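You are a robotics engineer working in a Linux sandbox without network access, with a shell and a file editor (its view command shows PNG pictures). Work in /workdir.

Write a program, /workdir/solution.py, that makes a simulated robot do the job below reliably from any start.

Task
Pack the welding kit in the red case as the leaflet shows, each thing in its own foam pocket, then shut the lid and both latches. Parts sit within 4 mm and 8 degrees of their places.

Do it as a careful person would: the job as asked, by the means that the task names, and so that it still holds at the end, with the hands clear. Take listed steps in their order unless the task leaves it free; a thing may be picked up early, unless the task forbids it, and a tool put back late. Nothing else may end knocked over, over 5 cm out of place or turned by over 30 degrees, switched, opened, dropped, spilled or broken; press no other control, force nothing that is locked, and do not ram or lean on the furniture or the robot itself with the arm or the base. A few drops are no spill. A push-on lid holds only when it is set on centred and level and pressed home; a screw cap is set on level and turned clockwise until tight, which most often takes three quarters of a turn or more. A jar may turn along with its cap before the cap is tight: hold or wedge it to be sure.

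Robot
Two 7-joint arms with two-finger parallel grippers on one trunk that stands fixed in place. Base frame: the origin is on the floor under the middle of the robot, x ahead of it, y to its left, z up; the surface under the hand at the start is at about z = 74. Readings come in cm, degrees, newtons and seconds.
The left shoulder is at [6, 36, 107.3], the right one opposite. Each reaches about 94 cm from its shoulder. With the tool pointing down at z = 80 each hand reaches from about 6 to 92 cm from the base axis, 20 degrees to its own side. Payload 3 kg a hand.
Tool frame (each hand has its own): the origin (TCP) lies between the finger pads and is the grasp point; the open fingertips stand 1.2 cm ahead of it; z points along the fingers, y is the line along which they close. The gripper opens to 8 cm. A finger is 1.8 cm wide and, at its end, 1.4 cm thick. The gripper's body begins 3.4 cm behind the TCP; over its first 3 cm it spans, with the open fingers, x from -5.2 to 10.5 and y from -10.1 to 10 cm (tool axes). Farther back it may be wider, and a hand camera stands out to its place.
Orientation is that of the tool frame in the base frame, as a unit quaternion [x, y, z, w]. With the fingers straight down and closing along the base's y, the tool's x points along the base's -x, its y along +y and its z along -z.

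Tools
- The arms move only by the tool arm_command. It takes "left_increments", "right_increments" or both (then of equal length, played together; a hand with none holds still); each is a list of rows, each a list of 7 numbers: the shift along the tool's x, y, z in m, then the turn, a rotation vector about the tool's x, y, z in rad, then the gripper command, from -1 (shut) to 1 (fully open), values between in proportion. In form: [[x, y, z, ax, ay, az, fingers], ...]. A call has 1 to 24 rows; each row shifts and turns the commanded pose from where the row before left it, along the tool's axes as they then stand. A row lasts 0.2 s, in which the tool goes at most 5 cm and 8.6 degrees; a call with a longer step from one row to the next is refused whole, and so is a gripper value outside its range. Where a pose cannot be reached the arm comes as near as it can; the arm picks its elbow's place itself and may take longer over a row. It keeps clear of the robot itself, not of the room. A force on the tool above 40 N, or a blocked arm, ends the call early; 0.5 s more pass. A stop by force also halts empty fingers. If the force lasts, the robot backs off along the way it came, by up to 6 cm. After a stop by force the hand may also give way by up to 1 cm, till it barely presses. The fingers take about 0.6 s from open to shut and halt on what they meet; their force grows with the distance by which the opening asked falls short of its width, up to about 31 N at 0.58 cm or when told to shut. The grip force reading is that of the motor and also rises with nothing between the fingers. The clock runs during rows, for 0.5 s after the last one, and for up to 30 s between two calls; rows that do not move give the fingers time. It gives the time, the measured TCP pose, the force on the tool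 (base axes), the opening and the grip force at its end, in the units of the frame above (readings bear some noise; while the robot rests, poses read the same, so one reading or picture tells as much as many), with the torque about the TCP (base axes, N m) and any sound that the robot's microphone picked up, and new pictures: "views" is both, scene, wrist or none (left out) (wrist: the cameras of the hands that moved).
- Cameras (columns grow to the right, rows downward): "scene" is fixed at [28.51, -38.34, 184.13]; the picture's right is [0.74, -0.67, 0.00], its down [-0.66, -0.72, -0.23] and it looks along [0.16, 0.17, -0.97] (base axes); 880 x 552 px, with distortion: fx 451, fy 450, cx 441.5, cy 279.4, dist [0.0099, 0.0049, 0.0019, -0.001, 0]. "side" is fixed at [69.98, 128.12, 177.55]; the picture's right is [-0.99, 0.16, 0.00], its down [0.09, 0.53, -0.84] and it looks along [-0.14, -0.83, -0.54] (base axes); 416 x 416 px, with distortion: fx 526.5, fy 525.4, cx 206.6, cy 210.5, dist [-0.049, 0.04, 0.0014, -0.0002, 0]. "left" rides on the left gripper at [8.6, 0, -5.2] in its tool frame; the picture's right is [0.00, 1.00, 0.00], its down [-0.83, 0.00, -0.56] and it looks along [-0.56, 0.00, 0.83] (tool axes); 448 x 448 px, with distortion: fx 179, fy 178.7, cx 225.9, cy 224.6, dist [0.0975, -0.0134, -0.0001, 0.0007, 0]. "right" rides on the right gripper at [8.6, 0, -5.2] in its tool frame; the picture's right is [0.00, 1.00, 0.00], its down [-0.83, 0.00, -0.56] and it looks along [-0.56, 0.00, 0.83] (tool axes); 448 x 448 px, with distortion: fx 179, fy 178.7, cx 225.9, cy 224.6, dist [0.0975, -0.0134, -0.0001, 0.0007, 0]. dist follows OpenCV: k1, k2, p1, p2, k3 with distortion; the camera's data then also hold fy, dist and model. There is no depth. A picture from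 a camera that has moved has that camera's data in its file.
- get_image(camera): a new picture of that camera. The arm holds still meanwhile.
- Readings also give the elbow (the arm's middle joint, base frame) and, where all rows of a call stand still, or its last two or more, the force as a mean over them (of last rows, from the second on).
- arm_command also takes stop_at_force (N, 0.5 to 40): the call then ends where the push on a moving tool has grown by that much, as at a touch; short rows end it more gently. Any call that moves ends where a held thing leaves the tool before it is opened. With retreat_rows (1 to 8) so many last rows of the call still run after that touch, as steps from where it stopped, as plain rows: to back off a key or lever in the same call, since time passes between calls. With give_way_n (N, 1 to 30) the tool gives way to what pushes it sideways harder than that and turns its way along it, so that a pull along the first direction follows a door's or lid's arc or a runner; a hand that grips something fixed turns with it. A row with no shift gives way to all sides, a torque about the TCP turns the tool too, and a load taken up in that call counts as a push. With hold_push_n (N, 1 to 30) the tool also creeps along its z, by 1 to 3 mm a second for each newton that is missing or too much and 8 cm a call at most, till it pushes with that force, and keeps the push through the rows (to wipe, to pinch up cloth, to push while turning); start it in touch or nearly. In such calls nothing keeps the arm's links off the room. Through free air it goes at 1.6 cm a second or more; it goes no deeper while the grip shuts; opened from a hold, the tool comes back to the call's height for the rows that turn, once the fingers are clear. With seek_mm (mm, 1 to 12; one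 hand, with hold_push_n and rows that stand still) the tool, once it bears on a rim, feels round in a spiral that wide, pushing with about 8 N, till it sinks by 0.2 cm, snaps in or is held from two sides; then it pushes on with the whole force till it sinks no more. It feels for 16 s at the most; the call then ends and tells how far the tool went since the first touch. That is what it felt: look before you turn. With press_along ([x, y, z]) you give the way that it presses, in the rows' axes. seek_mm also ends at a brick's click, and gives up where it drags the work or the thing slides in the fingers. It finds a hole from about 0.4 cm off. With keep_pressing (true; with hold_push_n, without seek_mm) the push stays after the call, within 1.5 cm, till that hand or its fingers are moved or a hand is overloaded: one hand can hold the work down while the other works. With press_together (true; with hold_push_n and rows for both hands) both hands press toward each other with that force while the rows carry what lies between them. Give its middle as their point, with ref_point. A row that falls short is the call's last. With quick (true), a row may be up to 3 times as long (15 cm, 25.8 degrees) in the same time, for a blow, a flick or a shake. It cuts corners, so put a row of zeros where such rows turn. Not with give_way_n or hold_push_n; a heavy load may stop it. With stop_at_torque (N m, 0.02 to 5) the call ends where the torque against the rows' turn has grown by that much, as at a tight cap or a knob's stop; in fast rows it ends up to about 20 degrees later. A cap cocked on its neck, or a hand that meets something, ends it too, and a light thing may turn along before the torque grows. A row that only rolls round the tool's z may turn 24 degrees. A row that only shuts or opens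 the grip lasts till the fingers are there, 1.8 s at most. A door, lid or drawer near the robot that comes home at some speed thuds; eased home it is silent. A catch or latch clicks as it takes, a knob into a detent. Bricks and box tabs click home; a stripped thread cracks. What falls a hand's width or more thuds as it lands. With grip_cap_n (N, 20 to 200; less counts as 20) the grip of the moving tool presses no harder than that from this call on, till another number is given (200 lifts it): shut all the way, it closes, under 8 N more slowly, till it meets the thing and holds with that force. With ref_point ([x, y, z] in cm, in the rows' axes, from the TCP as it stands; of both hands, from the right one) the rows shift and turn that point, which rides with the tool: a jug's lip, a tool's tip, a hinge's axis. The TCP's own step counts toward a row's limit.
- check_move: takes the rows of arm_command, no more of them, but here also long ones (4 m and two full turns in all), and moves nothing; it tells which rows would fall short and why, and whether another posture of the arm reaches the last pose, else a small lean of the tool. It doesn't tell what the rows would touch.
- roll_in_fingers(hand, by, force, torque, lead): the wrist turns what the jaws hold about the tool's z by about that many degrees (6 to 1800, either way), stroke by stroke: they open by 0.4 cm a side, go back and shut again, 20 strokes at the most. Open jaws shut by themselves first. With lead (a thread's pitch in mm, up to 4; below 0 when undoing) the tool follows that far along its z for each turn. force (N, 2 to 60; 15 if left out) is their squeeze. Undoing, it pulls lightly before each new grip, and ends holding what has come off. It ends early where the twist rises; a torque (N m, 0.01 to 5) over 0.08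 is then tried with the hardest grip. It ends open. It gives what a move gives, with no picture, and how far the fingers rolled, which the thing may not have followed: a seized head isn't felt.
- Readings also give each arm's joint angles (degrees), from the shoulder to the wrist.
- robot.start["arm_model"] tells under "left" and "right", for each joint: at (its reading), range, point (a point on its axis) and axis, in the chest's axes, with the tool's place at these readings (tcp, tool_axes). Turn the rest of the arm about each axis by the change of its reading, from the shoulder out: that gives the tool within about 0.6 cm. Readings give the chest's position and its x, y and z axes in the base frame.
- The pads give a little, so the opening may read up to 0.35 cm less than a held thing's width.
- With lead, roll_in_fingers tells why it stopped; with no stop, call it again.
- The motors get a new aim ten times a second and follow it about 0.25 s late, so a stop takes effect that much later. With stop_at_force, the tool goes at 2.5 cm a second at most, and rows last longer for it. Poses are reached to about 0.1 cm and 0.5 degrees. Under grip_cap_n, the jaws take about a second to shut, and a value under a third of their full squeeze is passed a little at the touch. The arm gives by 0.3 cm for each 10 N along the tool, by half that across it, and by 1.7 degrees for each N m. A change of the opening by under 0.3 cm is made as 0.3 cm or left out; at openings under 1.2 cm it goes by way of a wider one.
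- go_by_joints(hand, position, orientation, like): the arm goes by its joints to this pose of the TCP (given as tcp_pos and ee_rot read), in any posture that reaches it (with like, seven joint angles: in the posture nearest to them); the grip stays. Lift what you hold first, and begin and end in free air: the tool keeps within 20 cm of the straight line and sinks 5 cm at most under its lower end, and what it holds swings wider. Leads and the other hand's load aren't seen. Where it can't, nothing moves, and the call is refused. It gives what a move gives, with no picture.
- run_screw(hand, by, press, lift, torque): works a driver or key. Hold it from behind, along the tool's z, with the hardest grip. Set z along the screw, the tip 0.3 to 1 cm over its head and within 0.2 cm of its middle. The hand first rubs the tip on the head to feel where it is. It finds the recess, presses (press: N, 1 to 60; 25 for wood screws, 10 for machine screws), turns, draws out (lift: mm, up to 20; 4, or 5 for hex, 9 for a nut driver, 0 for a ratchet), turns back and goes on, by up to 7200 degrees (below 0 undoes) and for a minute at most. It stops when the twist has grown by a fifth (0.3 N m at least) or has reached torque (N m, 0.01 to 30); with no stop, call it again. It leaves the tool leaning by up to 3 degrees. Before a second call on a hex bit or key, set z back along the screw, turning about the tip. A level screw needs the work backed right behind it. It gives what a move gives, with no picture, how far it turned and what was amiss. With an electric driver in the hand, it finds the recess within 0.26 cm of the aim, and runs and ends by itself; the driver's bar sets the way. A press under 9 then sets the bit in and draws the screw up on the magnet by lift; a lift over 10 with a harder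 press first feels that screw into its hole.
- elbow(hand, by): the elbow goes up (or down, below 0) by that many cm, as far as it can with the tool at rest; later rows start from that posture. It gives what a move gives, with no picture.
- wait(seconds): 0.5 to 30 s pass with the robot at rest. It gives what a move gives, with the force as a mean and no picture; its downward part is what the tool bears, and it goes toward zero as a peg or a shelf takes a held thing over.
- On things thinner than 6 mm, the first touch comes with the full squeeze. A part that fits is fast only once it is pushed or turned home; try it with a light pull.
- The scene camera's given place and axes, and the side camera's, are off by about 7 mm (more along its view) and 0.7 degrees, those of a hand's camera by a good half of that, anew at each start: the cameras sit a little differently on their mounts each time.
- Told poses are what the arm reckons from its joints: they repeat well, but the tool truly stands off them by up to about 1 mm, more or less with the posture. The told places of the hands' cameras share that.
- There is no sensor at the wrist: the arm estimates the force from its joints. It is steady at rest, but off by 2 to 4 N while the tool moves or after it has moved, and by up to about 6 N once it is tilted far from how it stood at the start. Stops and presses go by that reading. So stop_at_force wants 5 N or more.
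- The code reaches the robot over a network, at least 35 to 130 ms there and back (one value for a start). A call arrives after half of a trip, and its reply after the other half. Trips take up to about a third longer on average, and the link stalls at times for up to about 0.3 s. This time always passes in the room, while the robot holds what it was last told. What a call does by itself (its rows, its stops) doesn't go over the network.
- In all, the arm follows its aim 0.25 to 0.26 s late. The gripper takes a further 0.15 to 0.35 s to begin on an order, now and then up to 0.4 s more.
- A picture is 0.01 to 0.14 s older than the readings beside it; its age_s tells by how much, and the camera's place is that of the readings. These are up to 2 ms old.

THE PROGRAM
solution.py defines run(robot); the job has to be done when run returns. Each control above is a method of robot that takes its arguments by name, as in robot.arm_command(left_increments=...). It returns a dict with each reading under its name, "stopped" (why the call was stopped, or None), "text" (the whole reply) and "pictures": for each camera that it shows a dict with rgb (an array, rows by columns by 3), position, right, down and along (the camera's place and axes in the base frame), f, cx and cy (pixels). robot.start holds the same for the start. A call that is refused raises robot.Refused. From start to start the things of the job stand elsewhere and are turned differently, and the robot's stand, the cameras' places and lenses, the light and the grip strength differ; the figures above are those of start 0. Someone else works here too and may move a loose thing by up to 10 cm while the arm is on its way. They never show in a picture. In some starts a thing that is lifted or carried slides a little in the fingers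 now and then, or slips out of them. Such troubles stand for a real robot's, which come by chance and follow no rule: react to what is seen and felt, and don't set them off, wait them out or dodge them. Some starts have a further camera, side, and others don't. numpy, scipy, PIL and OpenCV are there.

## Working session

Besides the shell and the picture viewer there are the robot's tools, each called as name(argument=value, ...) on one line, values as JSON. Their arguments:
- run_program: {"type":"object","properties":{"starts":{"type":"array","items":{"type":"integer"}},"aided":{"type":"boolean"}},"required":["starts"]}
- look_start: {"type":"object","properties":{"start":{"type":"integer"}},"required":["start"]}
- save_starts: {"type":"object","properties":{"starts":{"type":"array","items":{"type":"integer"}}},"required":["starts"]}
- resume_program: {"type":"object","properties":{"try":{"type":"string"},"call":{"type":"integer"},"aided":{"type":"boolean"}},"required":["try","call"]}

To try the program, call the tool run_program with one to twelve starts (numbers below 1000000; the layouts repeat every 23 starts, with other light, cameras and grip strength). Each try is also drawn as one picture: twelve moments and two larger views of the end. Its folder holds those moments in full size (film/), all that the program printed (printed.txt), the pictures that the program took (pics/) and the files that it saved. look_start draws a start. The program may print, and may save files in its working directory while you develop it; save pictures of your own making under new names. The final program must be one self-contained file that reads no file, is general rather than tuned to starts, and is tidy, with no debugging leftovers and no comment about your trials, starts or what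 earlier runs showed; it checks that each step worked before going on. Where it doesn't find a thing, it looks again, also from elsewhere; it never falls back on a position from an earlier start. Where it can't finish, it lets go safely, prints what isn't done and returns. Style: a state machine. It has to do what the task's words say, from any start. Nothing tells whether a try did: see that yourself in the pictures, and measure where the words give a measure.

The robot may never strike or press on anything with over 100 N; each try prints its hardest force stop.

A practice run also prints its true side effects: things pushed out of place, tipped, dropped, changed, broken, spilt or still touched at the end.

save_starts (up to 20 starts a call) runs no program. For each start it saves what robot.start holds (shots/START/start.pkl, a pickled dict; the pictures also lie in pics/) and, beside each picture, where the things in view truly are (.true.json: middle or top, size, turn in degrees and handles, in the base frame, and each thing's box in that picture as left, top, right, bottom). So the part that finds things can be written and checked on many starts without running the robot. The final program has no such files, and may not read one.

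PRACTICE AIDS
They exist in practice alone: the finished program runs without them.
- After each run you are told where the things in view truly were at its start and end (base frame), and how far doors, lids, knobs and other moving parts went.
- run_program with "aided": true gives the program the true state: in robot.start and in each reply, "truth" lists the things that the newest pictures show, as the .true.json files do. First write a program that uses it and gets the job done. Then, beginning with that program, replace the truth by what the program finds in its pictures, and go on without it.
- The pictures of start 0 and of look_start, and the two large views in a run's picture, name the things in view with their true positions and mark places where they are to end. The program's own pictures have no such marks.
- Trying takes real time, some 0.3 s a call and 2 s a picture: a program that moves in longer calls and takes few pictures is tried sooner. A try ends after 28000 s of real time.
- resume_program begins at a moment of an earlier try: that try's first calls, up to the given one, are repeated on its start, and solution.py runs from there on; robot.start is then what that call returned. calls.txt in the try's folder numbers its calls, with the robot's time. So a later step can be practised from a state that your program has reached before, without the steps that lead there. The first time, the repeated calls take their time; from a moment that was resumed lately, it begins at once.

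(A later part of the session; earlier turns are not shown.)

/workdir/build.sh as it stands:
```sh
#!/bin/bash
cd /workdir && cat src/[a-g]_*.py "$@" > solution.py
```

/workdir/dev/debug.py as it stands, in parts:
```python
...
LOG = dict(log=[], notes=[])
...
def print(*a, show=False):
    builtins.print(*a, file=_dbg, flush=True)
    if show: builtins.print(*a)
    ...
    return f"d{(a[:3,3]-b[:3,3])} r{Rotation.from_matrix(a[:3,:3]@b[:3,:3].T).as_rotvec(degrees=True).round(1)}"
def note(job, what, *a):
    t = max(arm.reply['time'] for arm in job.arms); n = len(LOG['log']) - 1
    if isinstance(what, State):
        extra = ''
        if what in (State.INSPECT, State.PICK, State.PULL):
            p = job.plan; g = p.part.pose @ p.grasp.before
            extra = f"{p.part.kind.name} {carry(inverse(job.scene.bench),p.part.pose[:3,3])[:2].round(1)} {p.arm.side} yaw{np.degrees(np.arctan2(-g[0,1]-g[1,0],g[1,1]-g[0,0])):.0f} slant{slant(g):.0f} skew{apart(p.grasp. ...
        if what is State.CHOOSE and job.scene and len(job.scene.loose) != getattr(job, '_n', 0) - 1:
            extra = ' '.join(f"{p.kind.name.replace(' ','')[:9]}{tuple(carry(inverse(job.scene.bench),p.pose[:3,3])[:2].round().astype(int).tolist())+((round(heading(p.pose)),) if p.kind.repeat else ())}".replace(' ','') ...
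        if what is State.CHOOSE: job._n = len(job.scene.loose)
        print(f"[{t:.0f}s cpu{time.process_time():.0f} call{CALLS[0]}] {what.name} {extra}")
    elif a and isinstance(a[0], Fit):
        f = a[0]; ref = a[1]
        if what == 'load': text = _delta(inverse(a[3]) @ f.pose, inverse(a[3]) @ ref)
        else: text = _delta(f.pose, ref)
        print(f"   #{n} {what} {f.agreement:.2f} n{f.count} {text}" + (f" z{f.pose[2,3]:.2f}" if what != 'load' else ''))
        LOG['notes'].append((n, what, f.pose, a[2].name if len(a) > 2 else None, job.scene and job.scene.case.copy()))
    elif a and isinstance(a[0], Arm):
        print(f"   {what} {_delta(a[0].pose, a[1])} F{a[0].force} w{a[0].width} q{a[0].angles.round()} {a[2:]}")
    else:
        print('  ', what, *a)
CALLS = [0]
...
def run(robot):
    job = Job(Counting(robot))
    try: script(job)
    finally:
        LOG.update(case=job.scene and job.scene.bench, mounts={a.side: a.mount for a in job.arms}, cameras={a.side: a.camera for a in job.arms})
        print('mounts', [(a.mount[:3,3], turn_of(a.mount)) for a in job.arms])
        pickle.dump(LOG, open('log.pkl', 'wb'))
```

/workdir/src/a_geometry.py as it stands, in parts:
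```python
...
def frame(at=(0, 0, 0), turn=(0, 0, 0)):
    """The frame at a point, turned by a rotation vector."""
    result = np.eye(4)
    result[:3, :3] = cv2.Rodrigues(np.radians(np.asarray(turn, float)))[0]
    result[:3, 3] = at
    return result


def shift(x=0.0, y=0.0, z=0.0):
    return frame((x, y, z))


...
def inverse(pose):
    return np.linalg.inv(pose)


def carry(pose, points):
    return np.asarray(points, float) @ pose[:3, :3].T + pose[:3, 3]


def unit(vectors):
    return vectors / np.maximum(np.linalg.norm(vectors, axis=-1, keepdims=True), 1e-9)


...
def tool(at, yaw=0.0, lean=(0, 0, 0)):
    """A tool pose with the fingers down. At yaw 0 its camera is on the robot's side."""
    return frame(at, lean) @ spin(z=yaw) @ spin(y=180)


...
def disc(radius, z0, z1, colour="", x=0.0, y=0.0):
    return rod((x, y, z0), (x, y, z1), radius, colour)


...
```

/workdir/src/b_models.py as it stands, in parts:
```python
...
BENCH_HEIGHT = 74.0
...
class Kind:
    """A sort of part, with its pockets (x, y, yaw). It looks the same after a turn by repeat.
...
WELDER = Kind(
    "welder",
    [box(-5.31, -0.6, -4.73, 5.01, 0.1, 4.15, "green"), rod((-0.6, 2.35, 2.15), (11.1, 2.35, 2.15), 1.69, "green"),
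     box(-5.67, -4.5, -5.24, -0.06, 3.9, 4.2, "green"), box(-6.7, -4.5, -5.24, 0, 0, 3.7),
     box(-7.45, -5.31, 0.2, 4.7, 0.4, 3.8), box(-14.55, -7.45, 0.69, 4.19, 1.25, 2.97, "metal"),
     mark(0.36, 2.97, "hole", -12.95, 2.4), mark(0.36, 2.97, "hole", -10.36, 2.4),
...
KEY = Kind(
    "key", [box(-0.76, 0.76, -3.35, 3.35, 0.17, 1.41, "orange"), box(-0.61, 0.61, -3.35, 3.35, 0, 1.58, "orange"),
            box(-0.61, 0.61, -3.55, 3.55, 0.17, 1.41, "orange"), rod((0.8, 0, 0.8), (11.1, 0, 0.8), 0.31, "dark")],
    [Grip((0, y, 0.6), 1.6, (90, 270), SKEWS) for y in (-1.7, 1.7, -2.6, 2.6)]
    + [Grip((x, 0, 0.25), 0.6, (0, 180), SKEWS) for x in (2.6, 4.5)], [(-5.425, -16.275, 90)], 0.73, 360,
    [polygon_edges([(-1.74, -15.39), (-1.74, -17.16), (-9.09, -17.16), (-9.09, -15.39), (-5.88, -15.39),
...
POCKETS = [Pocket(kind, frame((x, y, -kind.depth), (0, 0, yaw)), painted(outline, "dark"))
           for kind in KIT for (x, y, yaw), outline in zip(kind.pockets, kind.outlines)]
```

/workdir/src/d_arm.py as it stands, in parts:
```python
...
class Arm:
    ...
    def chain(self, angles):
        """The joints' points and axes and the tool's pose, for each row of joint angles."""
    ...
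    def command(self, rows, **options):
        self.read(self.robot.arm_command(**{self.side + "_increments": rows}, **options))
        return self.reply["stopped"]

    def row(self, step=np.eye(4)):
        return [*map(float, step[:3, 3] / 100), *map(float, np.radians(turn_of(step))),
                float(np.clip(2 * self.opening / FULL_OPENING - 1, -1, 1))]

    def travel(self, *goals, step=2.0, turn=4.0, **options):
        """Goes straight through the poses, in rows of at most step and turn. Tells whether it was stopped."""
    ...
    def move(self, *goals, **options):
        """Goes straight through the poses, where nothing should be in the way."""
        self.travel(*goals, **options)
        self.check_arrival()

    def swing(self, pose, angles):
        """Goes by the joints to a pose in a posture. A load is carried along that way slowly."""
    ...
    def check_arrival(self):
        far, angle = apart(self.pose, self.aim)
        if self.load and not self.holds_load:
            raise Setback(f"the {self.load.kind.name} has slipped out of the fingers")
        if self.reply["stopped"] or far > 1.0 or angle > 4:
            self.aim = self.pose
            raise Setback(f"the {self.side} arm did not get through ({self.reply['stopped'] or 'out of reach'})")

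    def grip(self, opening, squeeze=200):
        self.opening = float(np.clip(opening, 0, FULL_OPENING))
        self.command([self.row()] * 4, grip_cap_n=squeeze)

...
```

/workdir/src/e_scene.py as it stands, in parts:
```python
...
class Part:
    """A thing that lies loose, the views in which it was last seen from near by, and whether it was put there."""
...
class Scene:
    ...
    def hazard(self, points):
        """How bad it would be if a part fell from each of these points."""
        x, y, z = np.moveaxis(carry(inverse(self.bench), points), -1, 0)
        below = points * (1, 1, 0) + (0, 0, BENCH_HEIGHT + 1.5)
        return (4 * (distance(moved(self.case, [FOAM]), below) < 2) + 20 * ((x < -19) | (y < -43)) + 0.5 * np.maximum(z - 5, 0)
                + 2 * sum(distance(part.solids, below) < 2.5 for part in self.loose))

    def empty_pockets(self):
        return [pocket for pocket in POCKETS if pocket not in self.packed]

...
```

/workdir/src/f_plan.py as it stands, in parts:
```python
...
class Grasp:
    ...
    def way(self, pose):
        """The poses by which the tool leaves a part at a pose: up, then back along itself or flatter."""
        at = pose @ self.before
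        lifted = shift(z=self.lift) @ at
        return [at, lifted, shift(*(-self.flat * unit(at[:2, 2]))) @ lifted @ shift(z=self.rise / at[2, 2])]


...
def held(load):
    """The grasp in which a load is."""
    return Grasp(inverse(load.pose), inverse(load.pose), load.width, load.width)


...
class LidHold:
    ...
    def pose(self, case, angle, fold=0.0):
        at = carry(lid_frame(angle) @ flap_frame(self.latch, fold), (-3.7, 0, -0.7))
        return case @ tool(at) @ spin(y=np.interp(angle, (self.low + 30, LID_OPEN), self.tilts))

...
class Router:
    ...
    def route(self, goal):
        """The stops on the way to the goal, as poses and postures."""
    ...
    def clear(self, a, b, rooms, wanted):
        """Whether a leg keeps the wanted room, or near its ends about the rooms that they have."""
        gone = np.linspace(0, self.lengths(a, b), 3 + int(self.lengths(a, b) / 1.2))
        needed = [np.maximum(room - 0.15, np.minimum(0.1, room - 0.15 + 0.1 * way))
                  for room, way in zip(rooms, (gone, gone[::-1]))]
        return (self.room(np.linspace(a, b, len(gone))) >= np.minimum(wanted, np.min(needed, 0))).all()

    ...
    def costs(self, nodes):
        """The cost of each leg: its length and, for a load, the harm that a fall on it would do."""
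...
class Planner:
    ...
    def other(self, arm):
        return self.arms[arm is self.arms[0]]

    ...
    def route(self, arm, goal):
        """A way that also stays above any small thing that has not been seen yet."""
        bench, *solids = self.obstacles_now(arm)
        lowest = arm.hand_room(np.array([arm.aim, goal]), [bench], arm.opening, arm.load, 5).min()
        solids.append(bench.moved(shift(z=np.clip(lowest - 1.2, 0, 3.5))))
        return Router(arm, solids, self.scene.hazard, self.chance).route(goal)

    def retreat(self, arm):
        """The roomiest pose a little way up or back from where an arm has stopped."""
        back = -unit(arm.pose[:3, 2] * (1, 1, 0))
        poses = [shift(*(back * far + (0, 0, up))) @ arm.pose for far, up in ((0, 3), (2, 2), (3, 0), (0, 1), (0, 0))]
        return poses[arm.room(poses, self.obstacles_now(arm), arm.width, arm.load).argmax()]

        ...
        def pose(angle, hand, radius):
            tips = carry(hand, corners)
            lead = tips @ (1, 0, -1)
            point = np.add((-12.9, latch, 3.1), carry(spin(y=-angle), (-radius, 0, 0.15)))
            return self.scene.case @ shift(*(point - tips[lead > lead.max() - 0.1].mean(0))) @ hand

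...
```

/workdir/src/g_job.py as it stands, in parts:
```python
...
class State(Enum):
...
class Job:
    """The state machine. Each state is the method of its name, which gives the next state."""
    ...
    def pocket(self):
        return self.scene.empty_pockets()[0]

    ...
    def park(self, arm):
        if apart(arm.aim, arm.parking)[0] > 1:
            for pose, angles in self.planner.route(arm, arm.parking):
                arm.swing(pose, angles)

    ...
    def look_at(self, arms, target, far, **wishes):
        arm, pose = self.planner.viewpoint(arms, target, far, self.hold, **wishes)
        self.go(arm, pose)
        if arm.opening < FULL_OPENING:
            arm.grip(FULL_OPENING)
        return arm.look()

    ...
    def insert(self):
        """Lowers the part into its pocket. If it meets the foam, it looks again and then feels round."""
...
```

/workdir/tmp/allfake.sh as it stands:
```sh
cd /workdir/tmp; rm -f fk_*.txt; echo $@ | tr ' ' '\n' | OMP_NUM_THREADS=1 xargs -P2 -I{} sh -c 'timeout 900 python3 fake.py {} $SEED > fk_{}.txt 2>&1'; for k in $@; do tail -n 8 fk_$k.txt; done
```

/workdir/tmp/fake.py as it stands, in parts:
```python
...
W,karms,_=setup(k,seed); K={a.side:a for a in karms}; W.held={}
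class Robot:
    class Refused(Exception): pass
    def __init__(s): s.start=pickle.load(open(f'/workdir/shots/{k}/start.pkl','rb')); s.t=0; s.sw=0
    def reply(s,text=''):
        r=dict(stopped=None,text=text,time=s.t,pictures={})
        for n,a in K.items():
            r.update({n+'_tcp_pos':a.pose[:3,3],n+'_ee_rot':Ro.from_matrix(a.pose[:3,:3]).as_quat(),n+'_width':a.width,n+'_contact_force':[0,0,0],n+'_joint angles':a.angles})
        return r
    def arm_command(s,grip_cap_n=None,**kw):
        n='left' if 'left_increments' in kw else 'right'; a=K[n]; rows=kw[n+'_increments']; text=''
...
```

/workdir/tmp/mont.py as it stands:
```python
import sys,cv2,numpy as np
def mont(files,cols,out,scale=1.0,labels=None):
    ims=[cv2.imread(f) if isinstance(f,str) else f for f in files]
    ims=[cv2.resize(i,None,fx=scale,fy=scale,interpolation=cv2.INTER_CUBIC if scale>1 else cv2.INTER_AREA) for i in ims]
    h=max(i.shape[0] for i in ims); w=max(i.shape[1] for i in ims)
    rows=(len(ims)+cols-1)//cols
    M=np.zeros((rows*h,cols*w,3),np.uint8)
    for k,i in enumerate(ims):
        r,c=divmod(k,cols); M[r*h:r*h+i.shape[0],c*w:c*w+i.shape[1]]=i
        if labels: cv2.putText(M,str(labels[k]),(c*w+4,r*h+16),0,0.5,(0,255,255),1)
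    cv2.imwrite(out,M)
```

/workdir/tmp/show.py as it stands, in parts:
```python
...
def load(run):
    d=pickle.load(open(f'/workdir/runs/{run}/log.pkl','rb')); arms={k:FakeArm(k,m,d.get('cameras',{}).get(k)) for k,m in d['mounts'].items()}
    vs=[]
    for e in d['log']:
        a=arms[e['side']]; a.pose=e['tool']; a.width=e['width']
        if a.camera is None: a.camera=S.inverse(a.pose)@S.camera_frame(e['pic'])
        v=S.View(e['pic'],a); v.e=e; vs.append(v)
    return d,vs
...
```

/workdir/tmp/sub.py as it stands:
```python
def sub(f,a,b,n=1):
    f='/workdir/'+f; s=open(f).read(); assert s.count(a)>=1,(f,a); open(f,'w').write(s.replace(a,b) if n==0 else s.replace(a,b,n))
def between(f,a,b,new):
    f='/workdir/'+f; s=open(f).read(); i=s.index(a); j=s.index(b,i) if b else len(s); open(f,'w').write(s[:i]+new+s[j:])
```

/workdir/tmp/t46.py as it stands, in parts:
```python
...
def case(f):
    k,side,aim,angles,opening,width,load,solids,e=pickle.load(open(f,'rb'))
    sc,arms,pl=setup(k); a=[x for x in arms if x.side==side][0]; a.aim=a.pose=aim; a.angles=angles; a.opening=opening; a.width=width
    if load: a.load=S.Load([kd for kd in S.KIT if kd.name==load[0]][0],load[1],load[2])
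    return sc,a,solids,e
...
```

```bash
cd /workdir/tmp/fake && grep "PICK\|PULL\|SEARCH\|!!" 13/debug.txt | cut -c1-130; grep "PICK\|PULL\|SEARCH" 20/debug.txt | grep -v direct| cut -c1-130
```

```text
[307s cpu16 call106] PICK marker [ 25.2 -15.3] right yaw144 slant40 skew35 open4.5 lid12.0  
[414s cpu27 call150] PICK stand foot [27.1  0.3] right yaw-121 slant40 skew0 open3.2 lid12.0  
  !! out of reach right [ -4.  26.   6. 128.  29.  13. 120.]
  !! out of reach right [  0.  19.   3. 133.  21.  16. 121.]
[541s cpu36 call199] PICK welder [  1.6 -36.6] right yaw-87 slant0 skew0 open7.4 lid105.0 direct 
[611s cpu49 call229] PICK small cup die [28.8 17.9] left yaw-155 slant34 skew0 open4.4 lid20.0  
[712s cpu57 call270] PICK small cup die [-2. 28.] right yaw-60 slant0 skew0 open4.4 lid105.0 direct 
[741s cpu58 call284] PICK medium cup die [-14.2  24.3] right yaw6 slant0 skew0 open5.0 lid105.0 direct 
[785s cpu60 call303] PICK large cup die [-5.6 44.3] left yaw-5 slant0 skew0 open5.8 lid105.0 direct 
[838s cpu61 call325] PICK small nose die [-17.4   2.4] right yaw5 slant15 skew0 open3.0 lid105.0 direct 
[882s cpu63 call344] PICK medium nose die [ 1.6 36.2] left yaw2 slant0 skew0 open3.6 lid105.0 direct 
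[921s cpu64 call362] PICK large nose die [29.4 29.4] left yaw-50 slant28 skew0 open4.3 lid105.0 direct 
[1047s cpu72 call414] PICK coupler [19.5 22.4] right yaw-7 slant0 skew0 open4.1 lid105.0 direct 
[1118s cpu76 call443] PICK coupler [21.  33.7] left yaw-3 slant0 skew0 open4.1 lid105.0 direct 
[1185s cpu78 call471] PICK bolt [-4.8 33.2] right yaw-2 slant0 skew0 open2.5 lid105.0 direct 
[1224s cpu79 call489] PICK bolt [-5.3 23. ] right yaw5 slant0 skew0 open2.5 lid105.0 direct 
[1263s cpu80 call506] PICK bolt [-18.6  33.4] right yaw-5 slant0 skew0 open2.5 lid105.0 direct 
[1307s cpu81 call525] PICK tape measure [ -4.8 -26. ] right yaw-11 slant0 skew0 open6.1 lid105.0 direct 
[1335s cpu82 call539] PICK marker [-16. -18.] right yaw90 slant15 skew0 open2.7 lid105.0 direct 
[1378s cpu83 call561] PICK stand foot [12. 34.] right yaw-60 slant0 skew0 open3.2 lid105.0 direct 
[1423s cpu85 call581] PICK stand foot [ 5.2 26.6] right yaw49 slant0 skew0 open3.2 lid105.0 direct 
[1531s cpu90 call625] PICK key [ 20. -28.] right yaw-90 slant0 skew0 open2.8 lid105.0 direct 
  !! out of reach right [ 37.  -0.  -0. 171.   0.   9.  36.]
  !! out of reach right [ 37.  -8.  -0. 173.   0.  16.  37.]
[338s cpu15 call117] PICK marker [ 25.1 -11.8] right yaw-145 slant22 skew35 open4.5 lid12.0  
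[445s cpu25 call161] PICK stand foot [21.1  7.1] right yaw-168 slant0 skew20 open4.0 lid12.0  
[1039s cpu68 call417] PICK bolt [-17.1  -1.5] right yaw-6 slant34 skew0 open2.5 lid105.0  
[1160s cpu75 call471] PICK tape measure [-17.9 -15.6] right yaw8 slant28 skew0 open6.1 lid105.0  
```

```bash
cd /workdir/tmp && python - <<'E'
import sys; sys.path.insert(0,'.')
from sub import *
sub('tmp/fake.py',"s.t+=.2\n","s.t+=.2\n            if n in W.held: TR.append((id(W.held[n][0]),*S.carry(S.inverse(W.case),(a.pose@W.held[n][1])[:3,3])))\n")
sub('tmp/fake.py',"class Robot:","TR=[]\nclass Robot:")
open('fake.py','a').write('''
im=np.full((460,500,3),255,np.uint8); px=lambda u,v:(int(250-v*5),int(300-u*5))
cv2.rectangle(im,px(11.7,19.2),px(-11.7,-19.2),(0,0,200)); cv2.line(im,px(-21.6,60),px(-21.6,-60),0); cv2.line(im,px(26.2,25),px(26.2,-25),0)
for a,b in zip(TR,TR[1:]):
    if a[0]==b[0] and np.linalg.norm(np.subtract(a[1:],b[1:]))<3:
        h=a[3]+2.18; cv2.line(im,px(*a[1:3]),px(*b[1:3]),(0,150,0) if h<7.2 else (255,0,0) if h<11 else (0,0,255),1)
cv2.putText(im,f'L{k} max {max(a[3] for a in TR)+2.18:.0f}',(5,15),0,.5,0); cv2.imwrite('tr.png',im)
''')
E
bash allfake.sh 20 13 | grep -v '!!'; python -c "
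from mont import mont
mont(['fake/20/tr.png','fake/13/tr.png'],2,'a.png')"
```

```text
L20 t1529 cpu77 swings234 lid4 set4 The kit is packed, the lid shut and both latches closed.
L13 t1673 cpu80 swings263 lid6 set3 The kit is packed, the lid shut and both latches closed.
```

View /workdir/tmp/a.png

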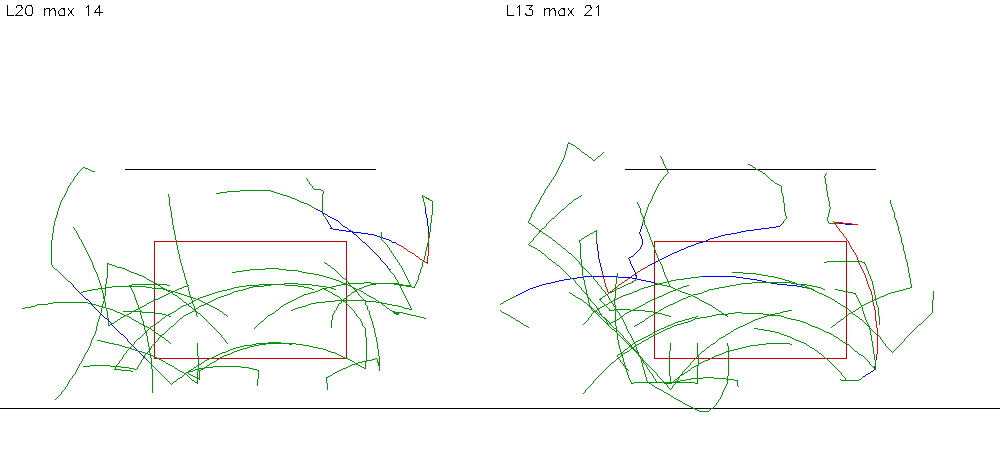

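```bash
cd /workdir && python - <<'E'
import sys; sys.path.insert(0,'tmp')
from sub import *
between('src/f_plan.py','''            places = (self.arm.chain(nodes)[2] @''','''        return costs

    def connect''','''            a, b = np.triu_indices(len(nodes), 1)
            ways = np.linspace(nodes[a], nodes[b], 6).reshape(-1, 7)
            places = (self.arm.chain(ways)[2] @ self.arm.load.pose)[:, :3, 3].reshape(6, -1, 3)
            harm = self.hazard((places[1:] + places[:-1]) / 2) * np.linalg.norm(np.diff(places, axis=0), axis=-1)
            costs[a, b] = costs[b, a] = costs[a, b] + harm.sum(0)
''')
E
./build.sh dev/debug.py; cd tmp; bash allfake.sh 20 13 | grep -v '!!'; python -c "
from mont import mont
mont(['fake/20/tr.png','fake/13/tr.png'],2,'a.png')"
```

```text
L20 t1514 cpu73 swings234 lid4 set4 The kit is packed, the lid shut and both latches closed.
L13 t1648 cpu77 swings262 lid6 set3 The kit is packed, the lid shut and both latches closed.
```

View /workdir/tmp/a.png

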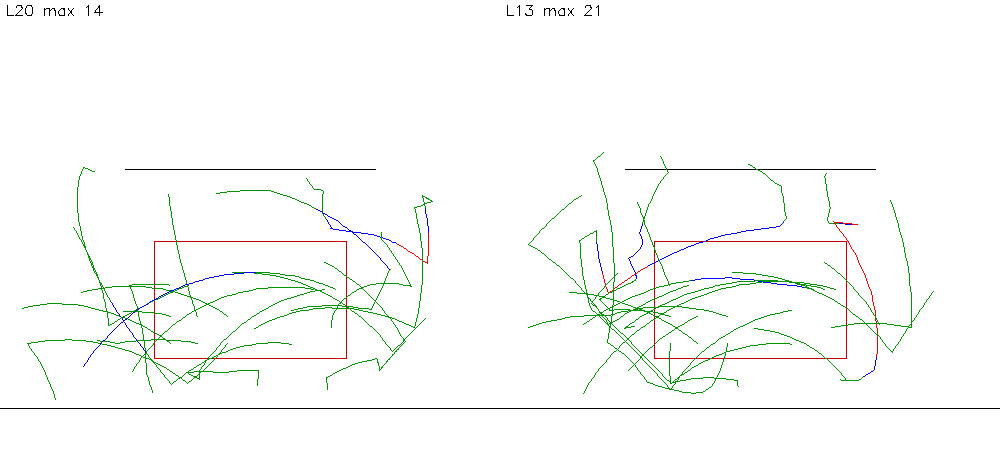

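```bash
cd /workdir && python - <<'E'
import sys; sys.path.insert(0,'tmp')
from sub import *
sub('dev/debug.py',"def note(job, what, *a):",'''def snapshot(job, **more):
    s = job.scene; h = job.hold
    LOG.setdefault('snaps', []).append(dict(case=s.case.copy(), bench=s.bench.copy(), lid=s.lid, folds=dict(s.folds), n=len(LOG['log']), call=CALLS[0],
        loose=[(p.kind.name, p.pose.copy(), p.staged) for p in s.loose], packed={POCKETS.index(k): v.copy() for k, v in s.packed.items()},
        hold=h and (h.arm.side, h.latch, h.tilts, h.low), arms=[(a.pose.copy(), a.angles.copy(), a.width) for a in job.arms], **more))
def note(job, what, *a):''')
sub('dev/debug.py',"        if what is State.CHOOSE: job._n = len(job.scene.loose)\n","        if what is State.CHOOSE: job._n = len(job.scene.loose)\n        if what in (State.CHOOSE, State.SEARCH, State.RECOVER) and job.scene: snapshot(job, state=what.name, lost_at=job.lost_at)\n")
E
cat > dev/drop.py <<'E'


# ---- development only: let parts fall on the way, to practise the recovery
DROP = dict(chance=0.6, rng=np.random.default_rng(int(time.time() * 1000) % 100000 + os.getpid()), done=set(), kinds=None)
_go = Job.go
def _dropping_go(self, arm, goal):
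    rng = DROP['rng']; key = self.pocket if arm.load else None
    if not arm.load or key in DROP['done'] or self.hold or (DROP['kinds'] and arm.load.kind not in DROP['kinds']):
        return _go(self, arm, goal)
    DROP['done'].add(key)
    if rng.random() > DROP['chance'] * (0.4 if arm.load.kind is WELDER else 1):
        return _go(self, arm, goal)
    self.park(self.planner.other(arm))
    stops = self.planner.route(arm, goal); at = rng.uniform(-0.3, 1) * len(stops)
    for pose, angles in stops[:max(0, int(at))]: arm.swing(pose, angles)
    ahead = arm.aim
    if at > 0:
        a, b = arm.angles, stops[int(at)][1]; way = arm.chain(np.array([a + (b - a) * at % 1 * 0 + (b - a) * (at % 1), b]))[2]
        arm.move(way[0], step=1.6, turn=5); ahead = way[1]
    d = (ahead - arm.aim)[:3, 3]; step = shift(*(unit(d) * min(1.2, np.linalg.norm(d) / 4)) @ arm.aim[:3, :3])
    arm.opening = min(8, arm.width + 1.0)
    arm.command([arm.row(step)] * 3 + [arm.row()] * 3); arm.aim = arm.pose
    print('   DROPPED', arm.load.kind.name, carry(inverse(self.scene.bench), (arm.pose @ arm.load.pose)[:3, 3]))
    arm.move(shift(z=1.5) @ arm.aim); arm.grip(0)
    arm.check_arrival()
Job.go = _dropping_go
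E
sed -i 's/a + (b - a) \* at % 1 \* 0 + (b - a) \* (at % 1)/a + (b - a) * (at % 1)/' dev/drop.py
cat > dev/k8.py <<'E'


SKIP = set()
class Done(Exception): pass
def _pocket(self):
    left = [p for p in self.scene.empty_pockets() if p not in SKIP]
    if not left: raise Done
    return left[0]
Job.pocket = property(_pocket)
_recover = Job.recover
def _collect(self):
    arm = next((a for a in self.arms if a.load and not a.holds_load), None)
    if not arm:
        state = _recover(self)
        if self.visits[State.RECOVER] > 2 and not any(a.load for a in self.arms): SKIP.add(self.pocket); self.visits.clear(); self.doubtful = None; return State.CHOOSE
        return state
    kind, at = arm.load.kind, (arm.pose @ arm.load.pose)[:3, 3]; arm.load = None
    if kind is self.pocket.kind: SKIP.add(self.pocket)
    arm.travel(self.planner.retreat(arm), step=0.5, stop_at_force=10)
    first = len(LOG['log']); target = np.r_[at[:2], BENCH_HEIGHT + 2.5]
    for far, yaw, oblique in ((22, 0, 0), (17, 0, 34), (17, 90, 30), (17, 180, 30), (17, -90, 30)):
        with suppress(NoWay, self.robot.Refused): self.look_at([arm], target, far, facing=tool((0, 0, 0), yaw), oblique=oblique)
    things = [t for t in LOG['log'][-1]['truth'] or [] if kind.name in t['name']]
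    known = [p.pose for p in self.scene.loose if p.kind is kind] + [self.scene.case @ v for k, v in self.scene.packed.items() if k.kind is kind] + DROP.setdefault(kind, [])
    things = [t for t in things if all(np.linalg.norm(p[:2, 3] - t['centre'][:2]) > 0.7 + 2.5 * (kind in (KEY, WELDER)) for p in known)]
    t = min(things, key=lambda t: np.linalg.norm(at - t['centre']), default=None); near = len(LOG['log'])
    print('   FELL', kind.name, t and (carry(inverse(self.scene.bench), t['centre']), t['tilt'], np.linalg.norm(at[:2] - t['centre'][:2]).round(1)))
    snapshot(self, state='FELL', kind=kind.name, at=at, first=first, near=near, thing=t)
    centre = np.array(t['centre']) if t else target
    DROP[kind].append(frame(centre))
    if centre[2] > 70:
        for yaw, oblique in ((-40, 10), (50, 30)):
            with suppress(NoWay, self.robot.Refused): self.look_at([arm], centre, 10 + 0.8 * kind.radius, facing=tool((0, 0, 0), yaw), oblique=oblique)
        r = min(kind.radius, 5); top = t['foot_top_z'][1] if t else 78
        self.scene.loose.append(Part(Kind('junk', [disc(r, 0, max(1, top - 74))], [], []), frame((*centre[:2], 74))))
    LOG['snaps'][-1]['last'] = len(LOG['log'])
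    self.visits.clear()
    return State.CHOOSE
Job.recover = _collect
def _no_search(self):
    if self.visits[State.SEARCH] > 1 or self.lost_at is None: SKIP.add(self.pocket); self.visits.clear(); return State.CHOOSE
    return _search(self)
_search = Job.search; Job.search = _no_search
def script(job):
    with suppress(Done): job.run()
    print('END', len(job.scene.packed), len(SKIP), show=True)
E
./build.sh dev/debug.py dev/drop.py dev/k8.py && python -c "import solution"
```

```text
(no output)
```

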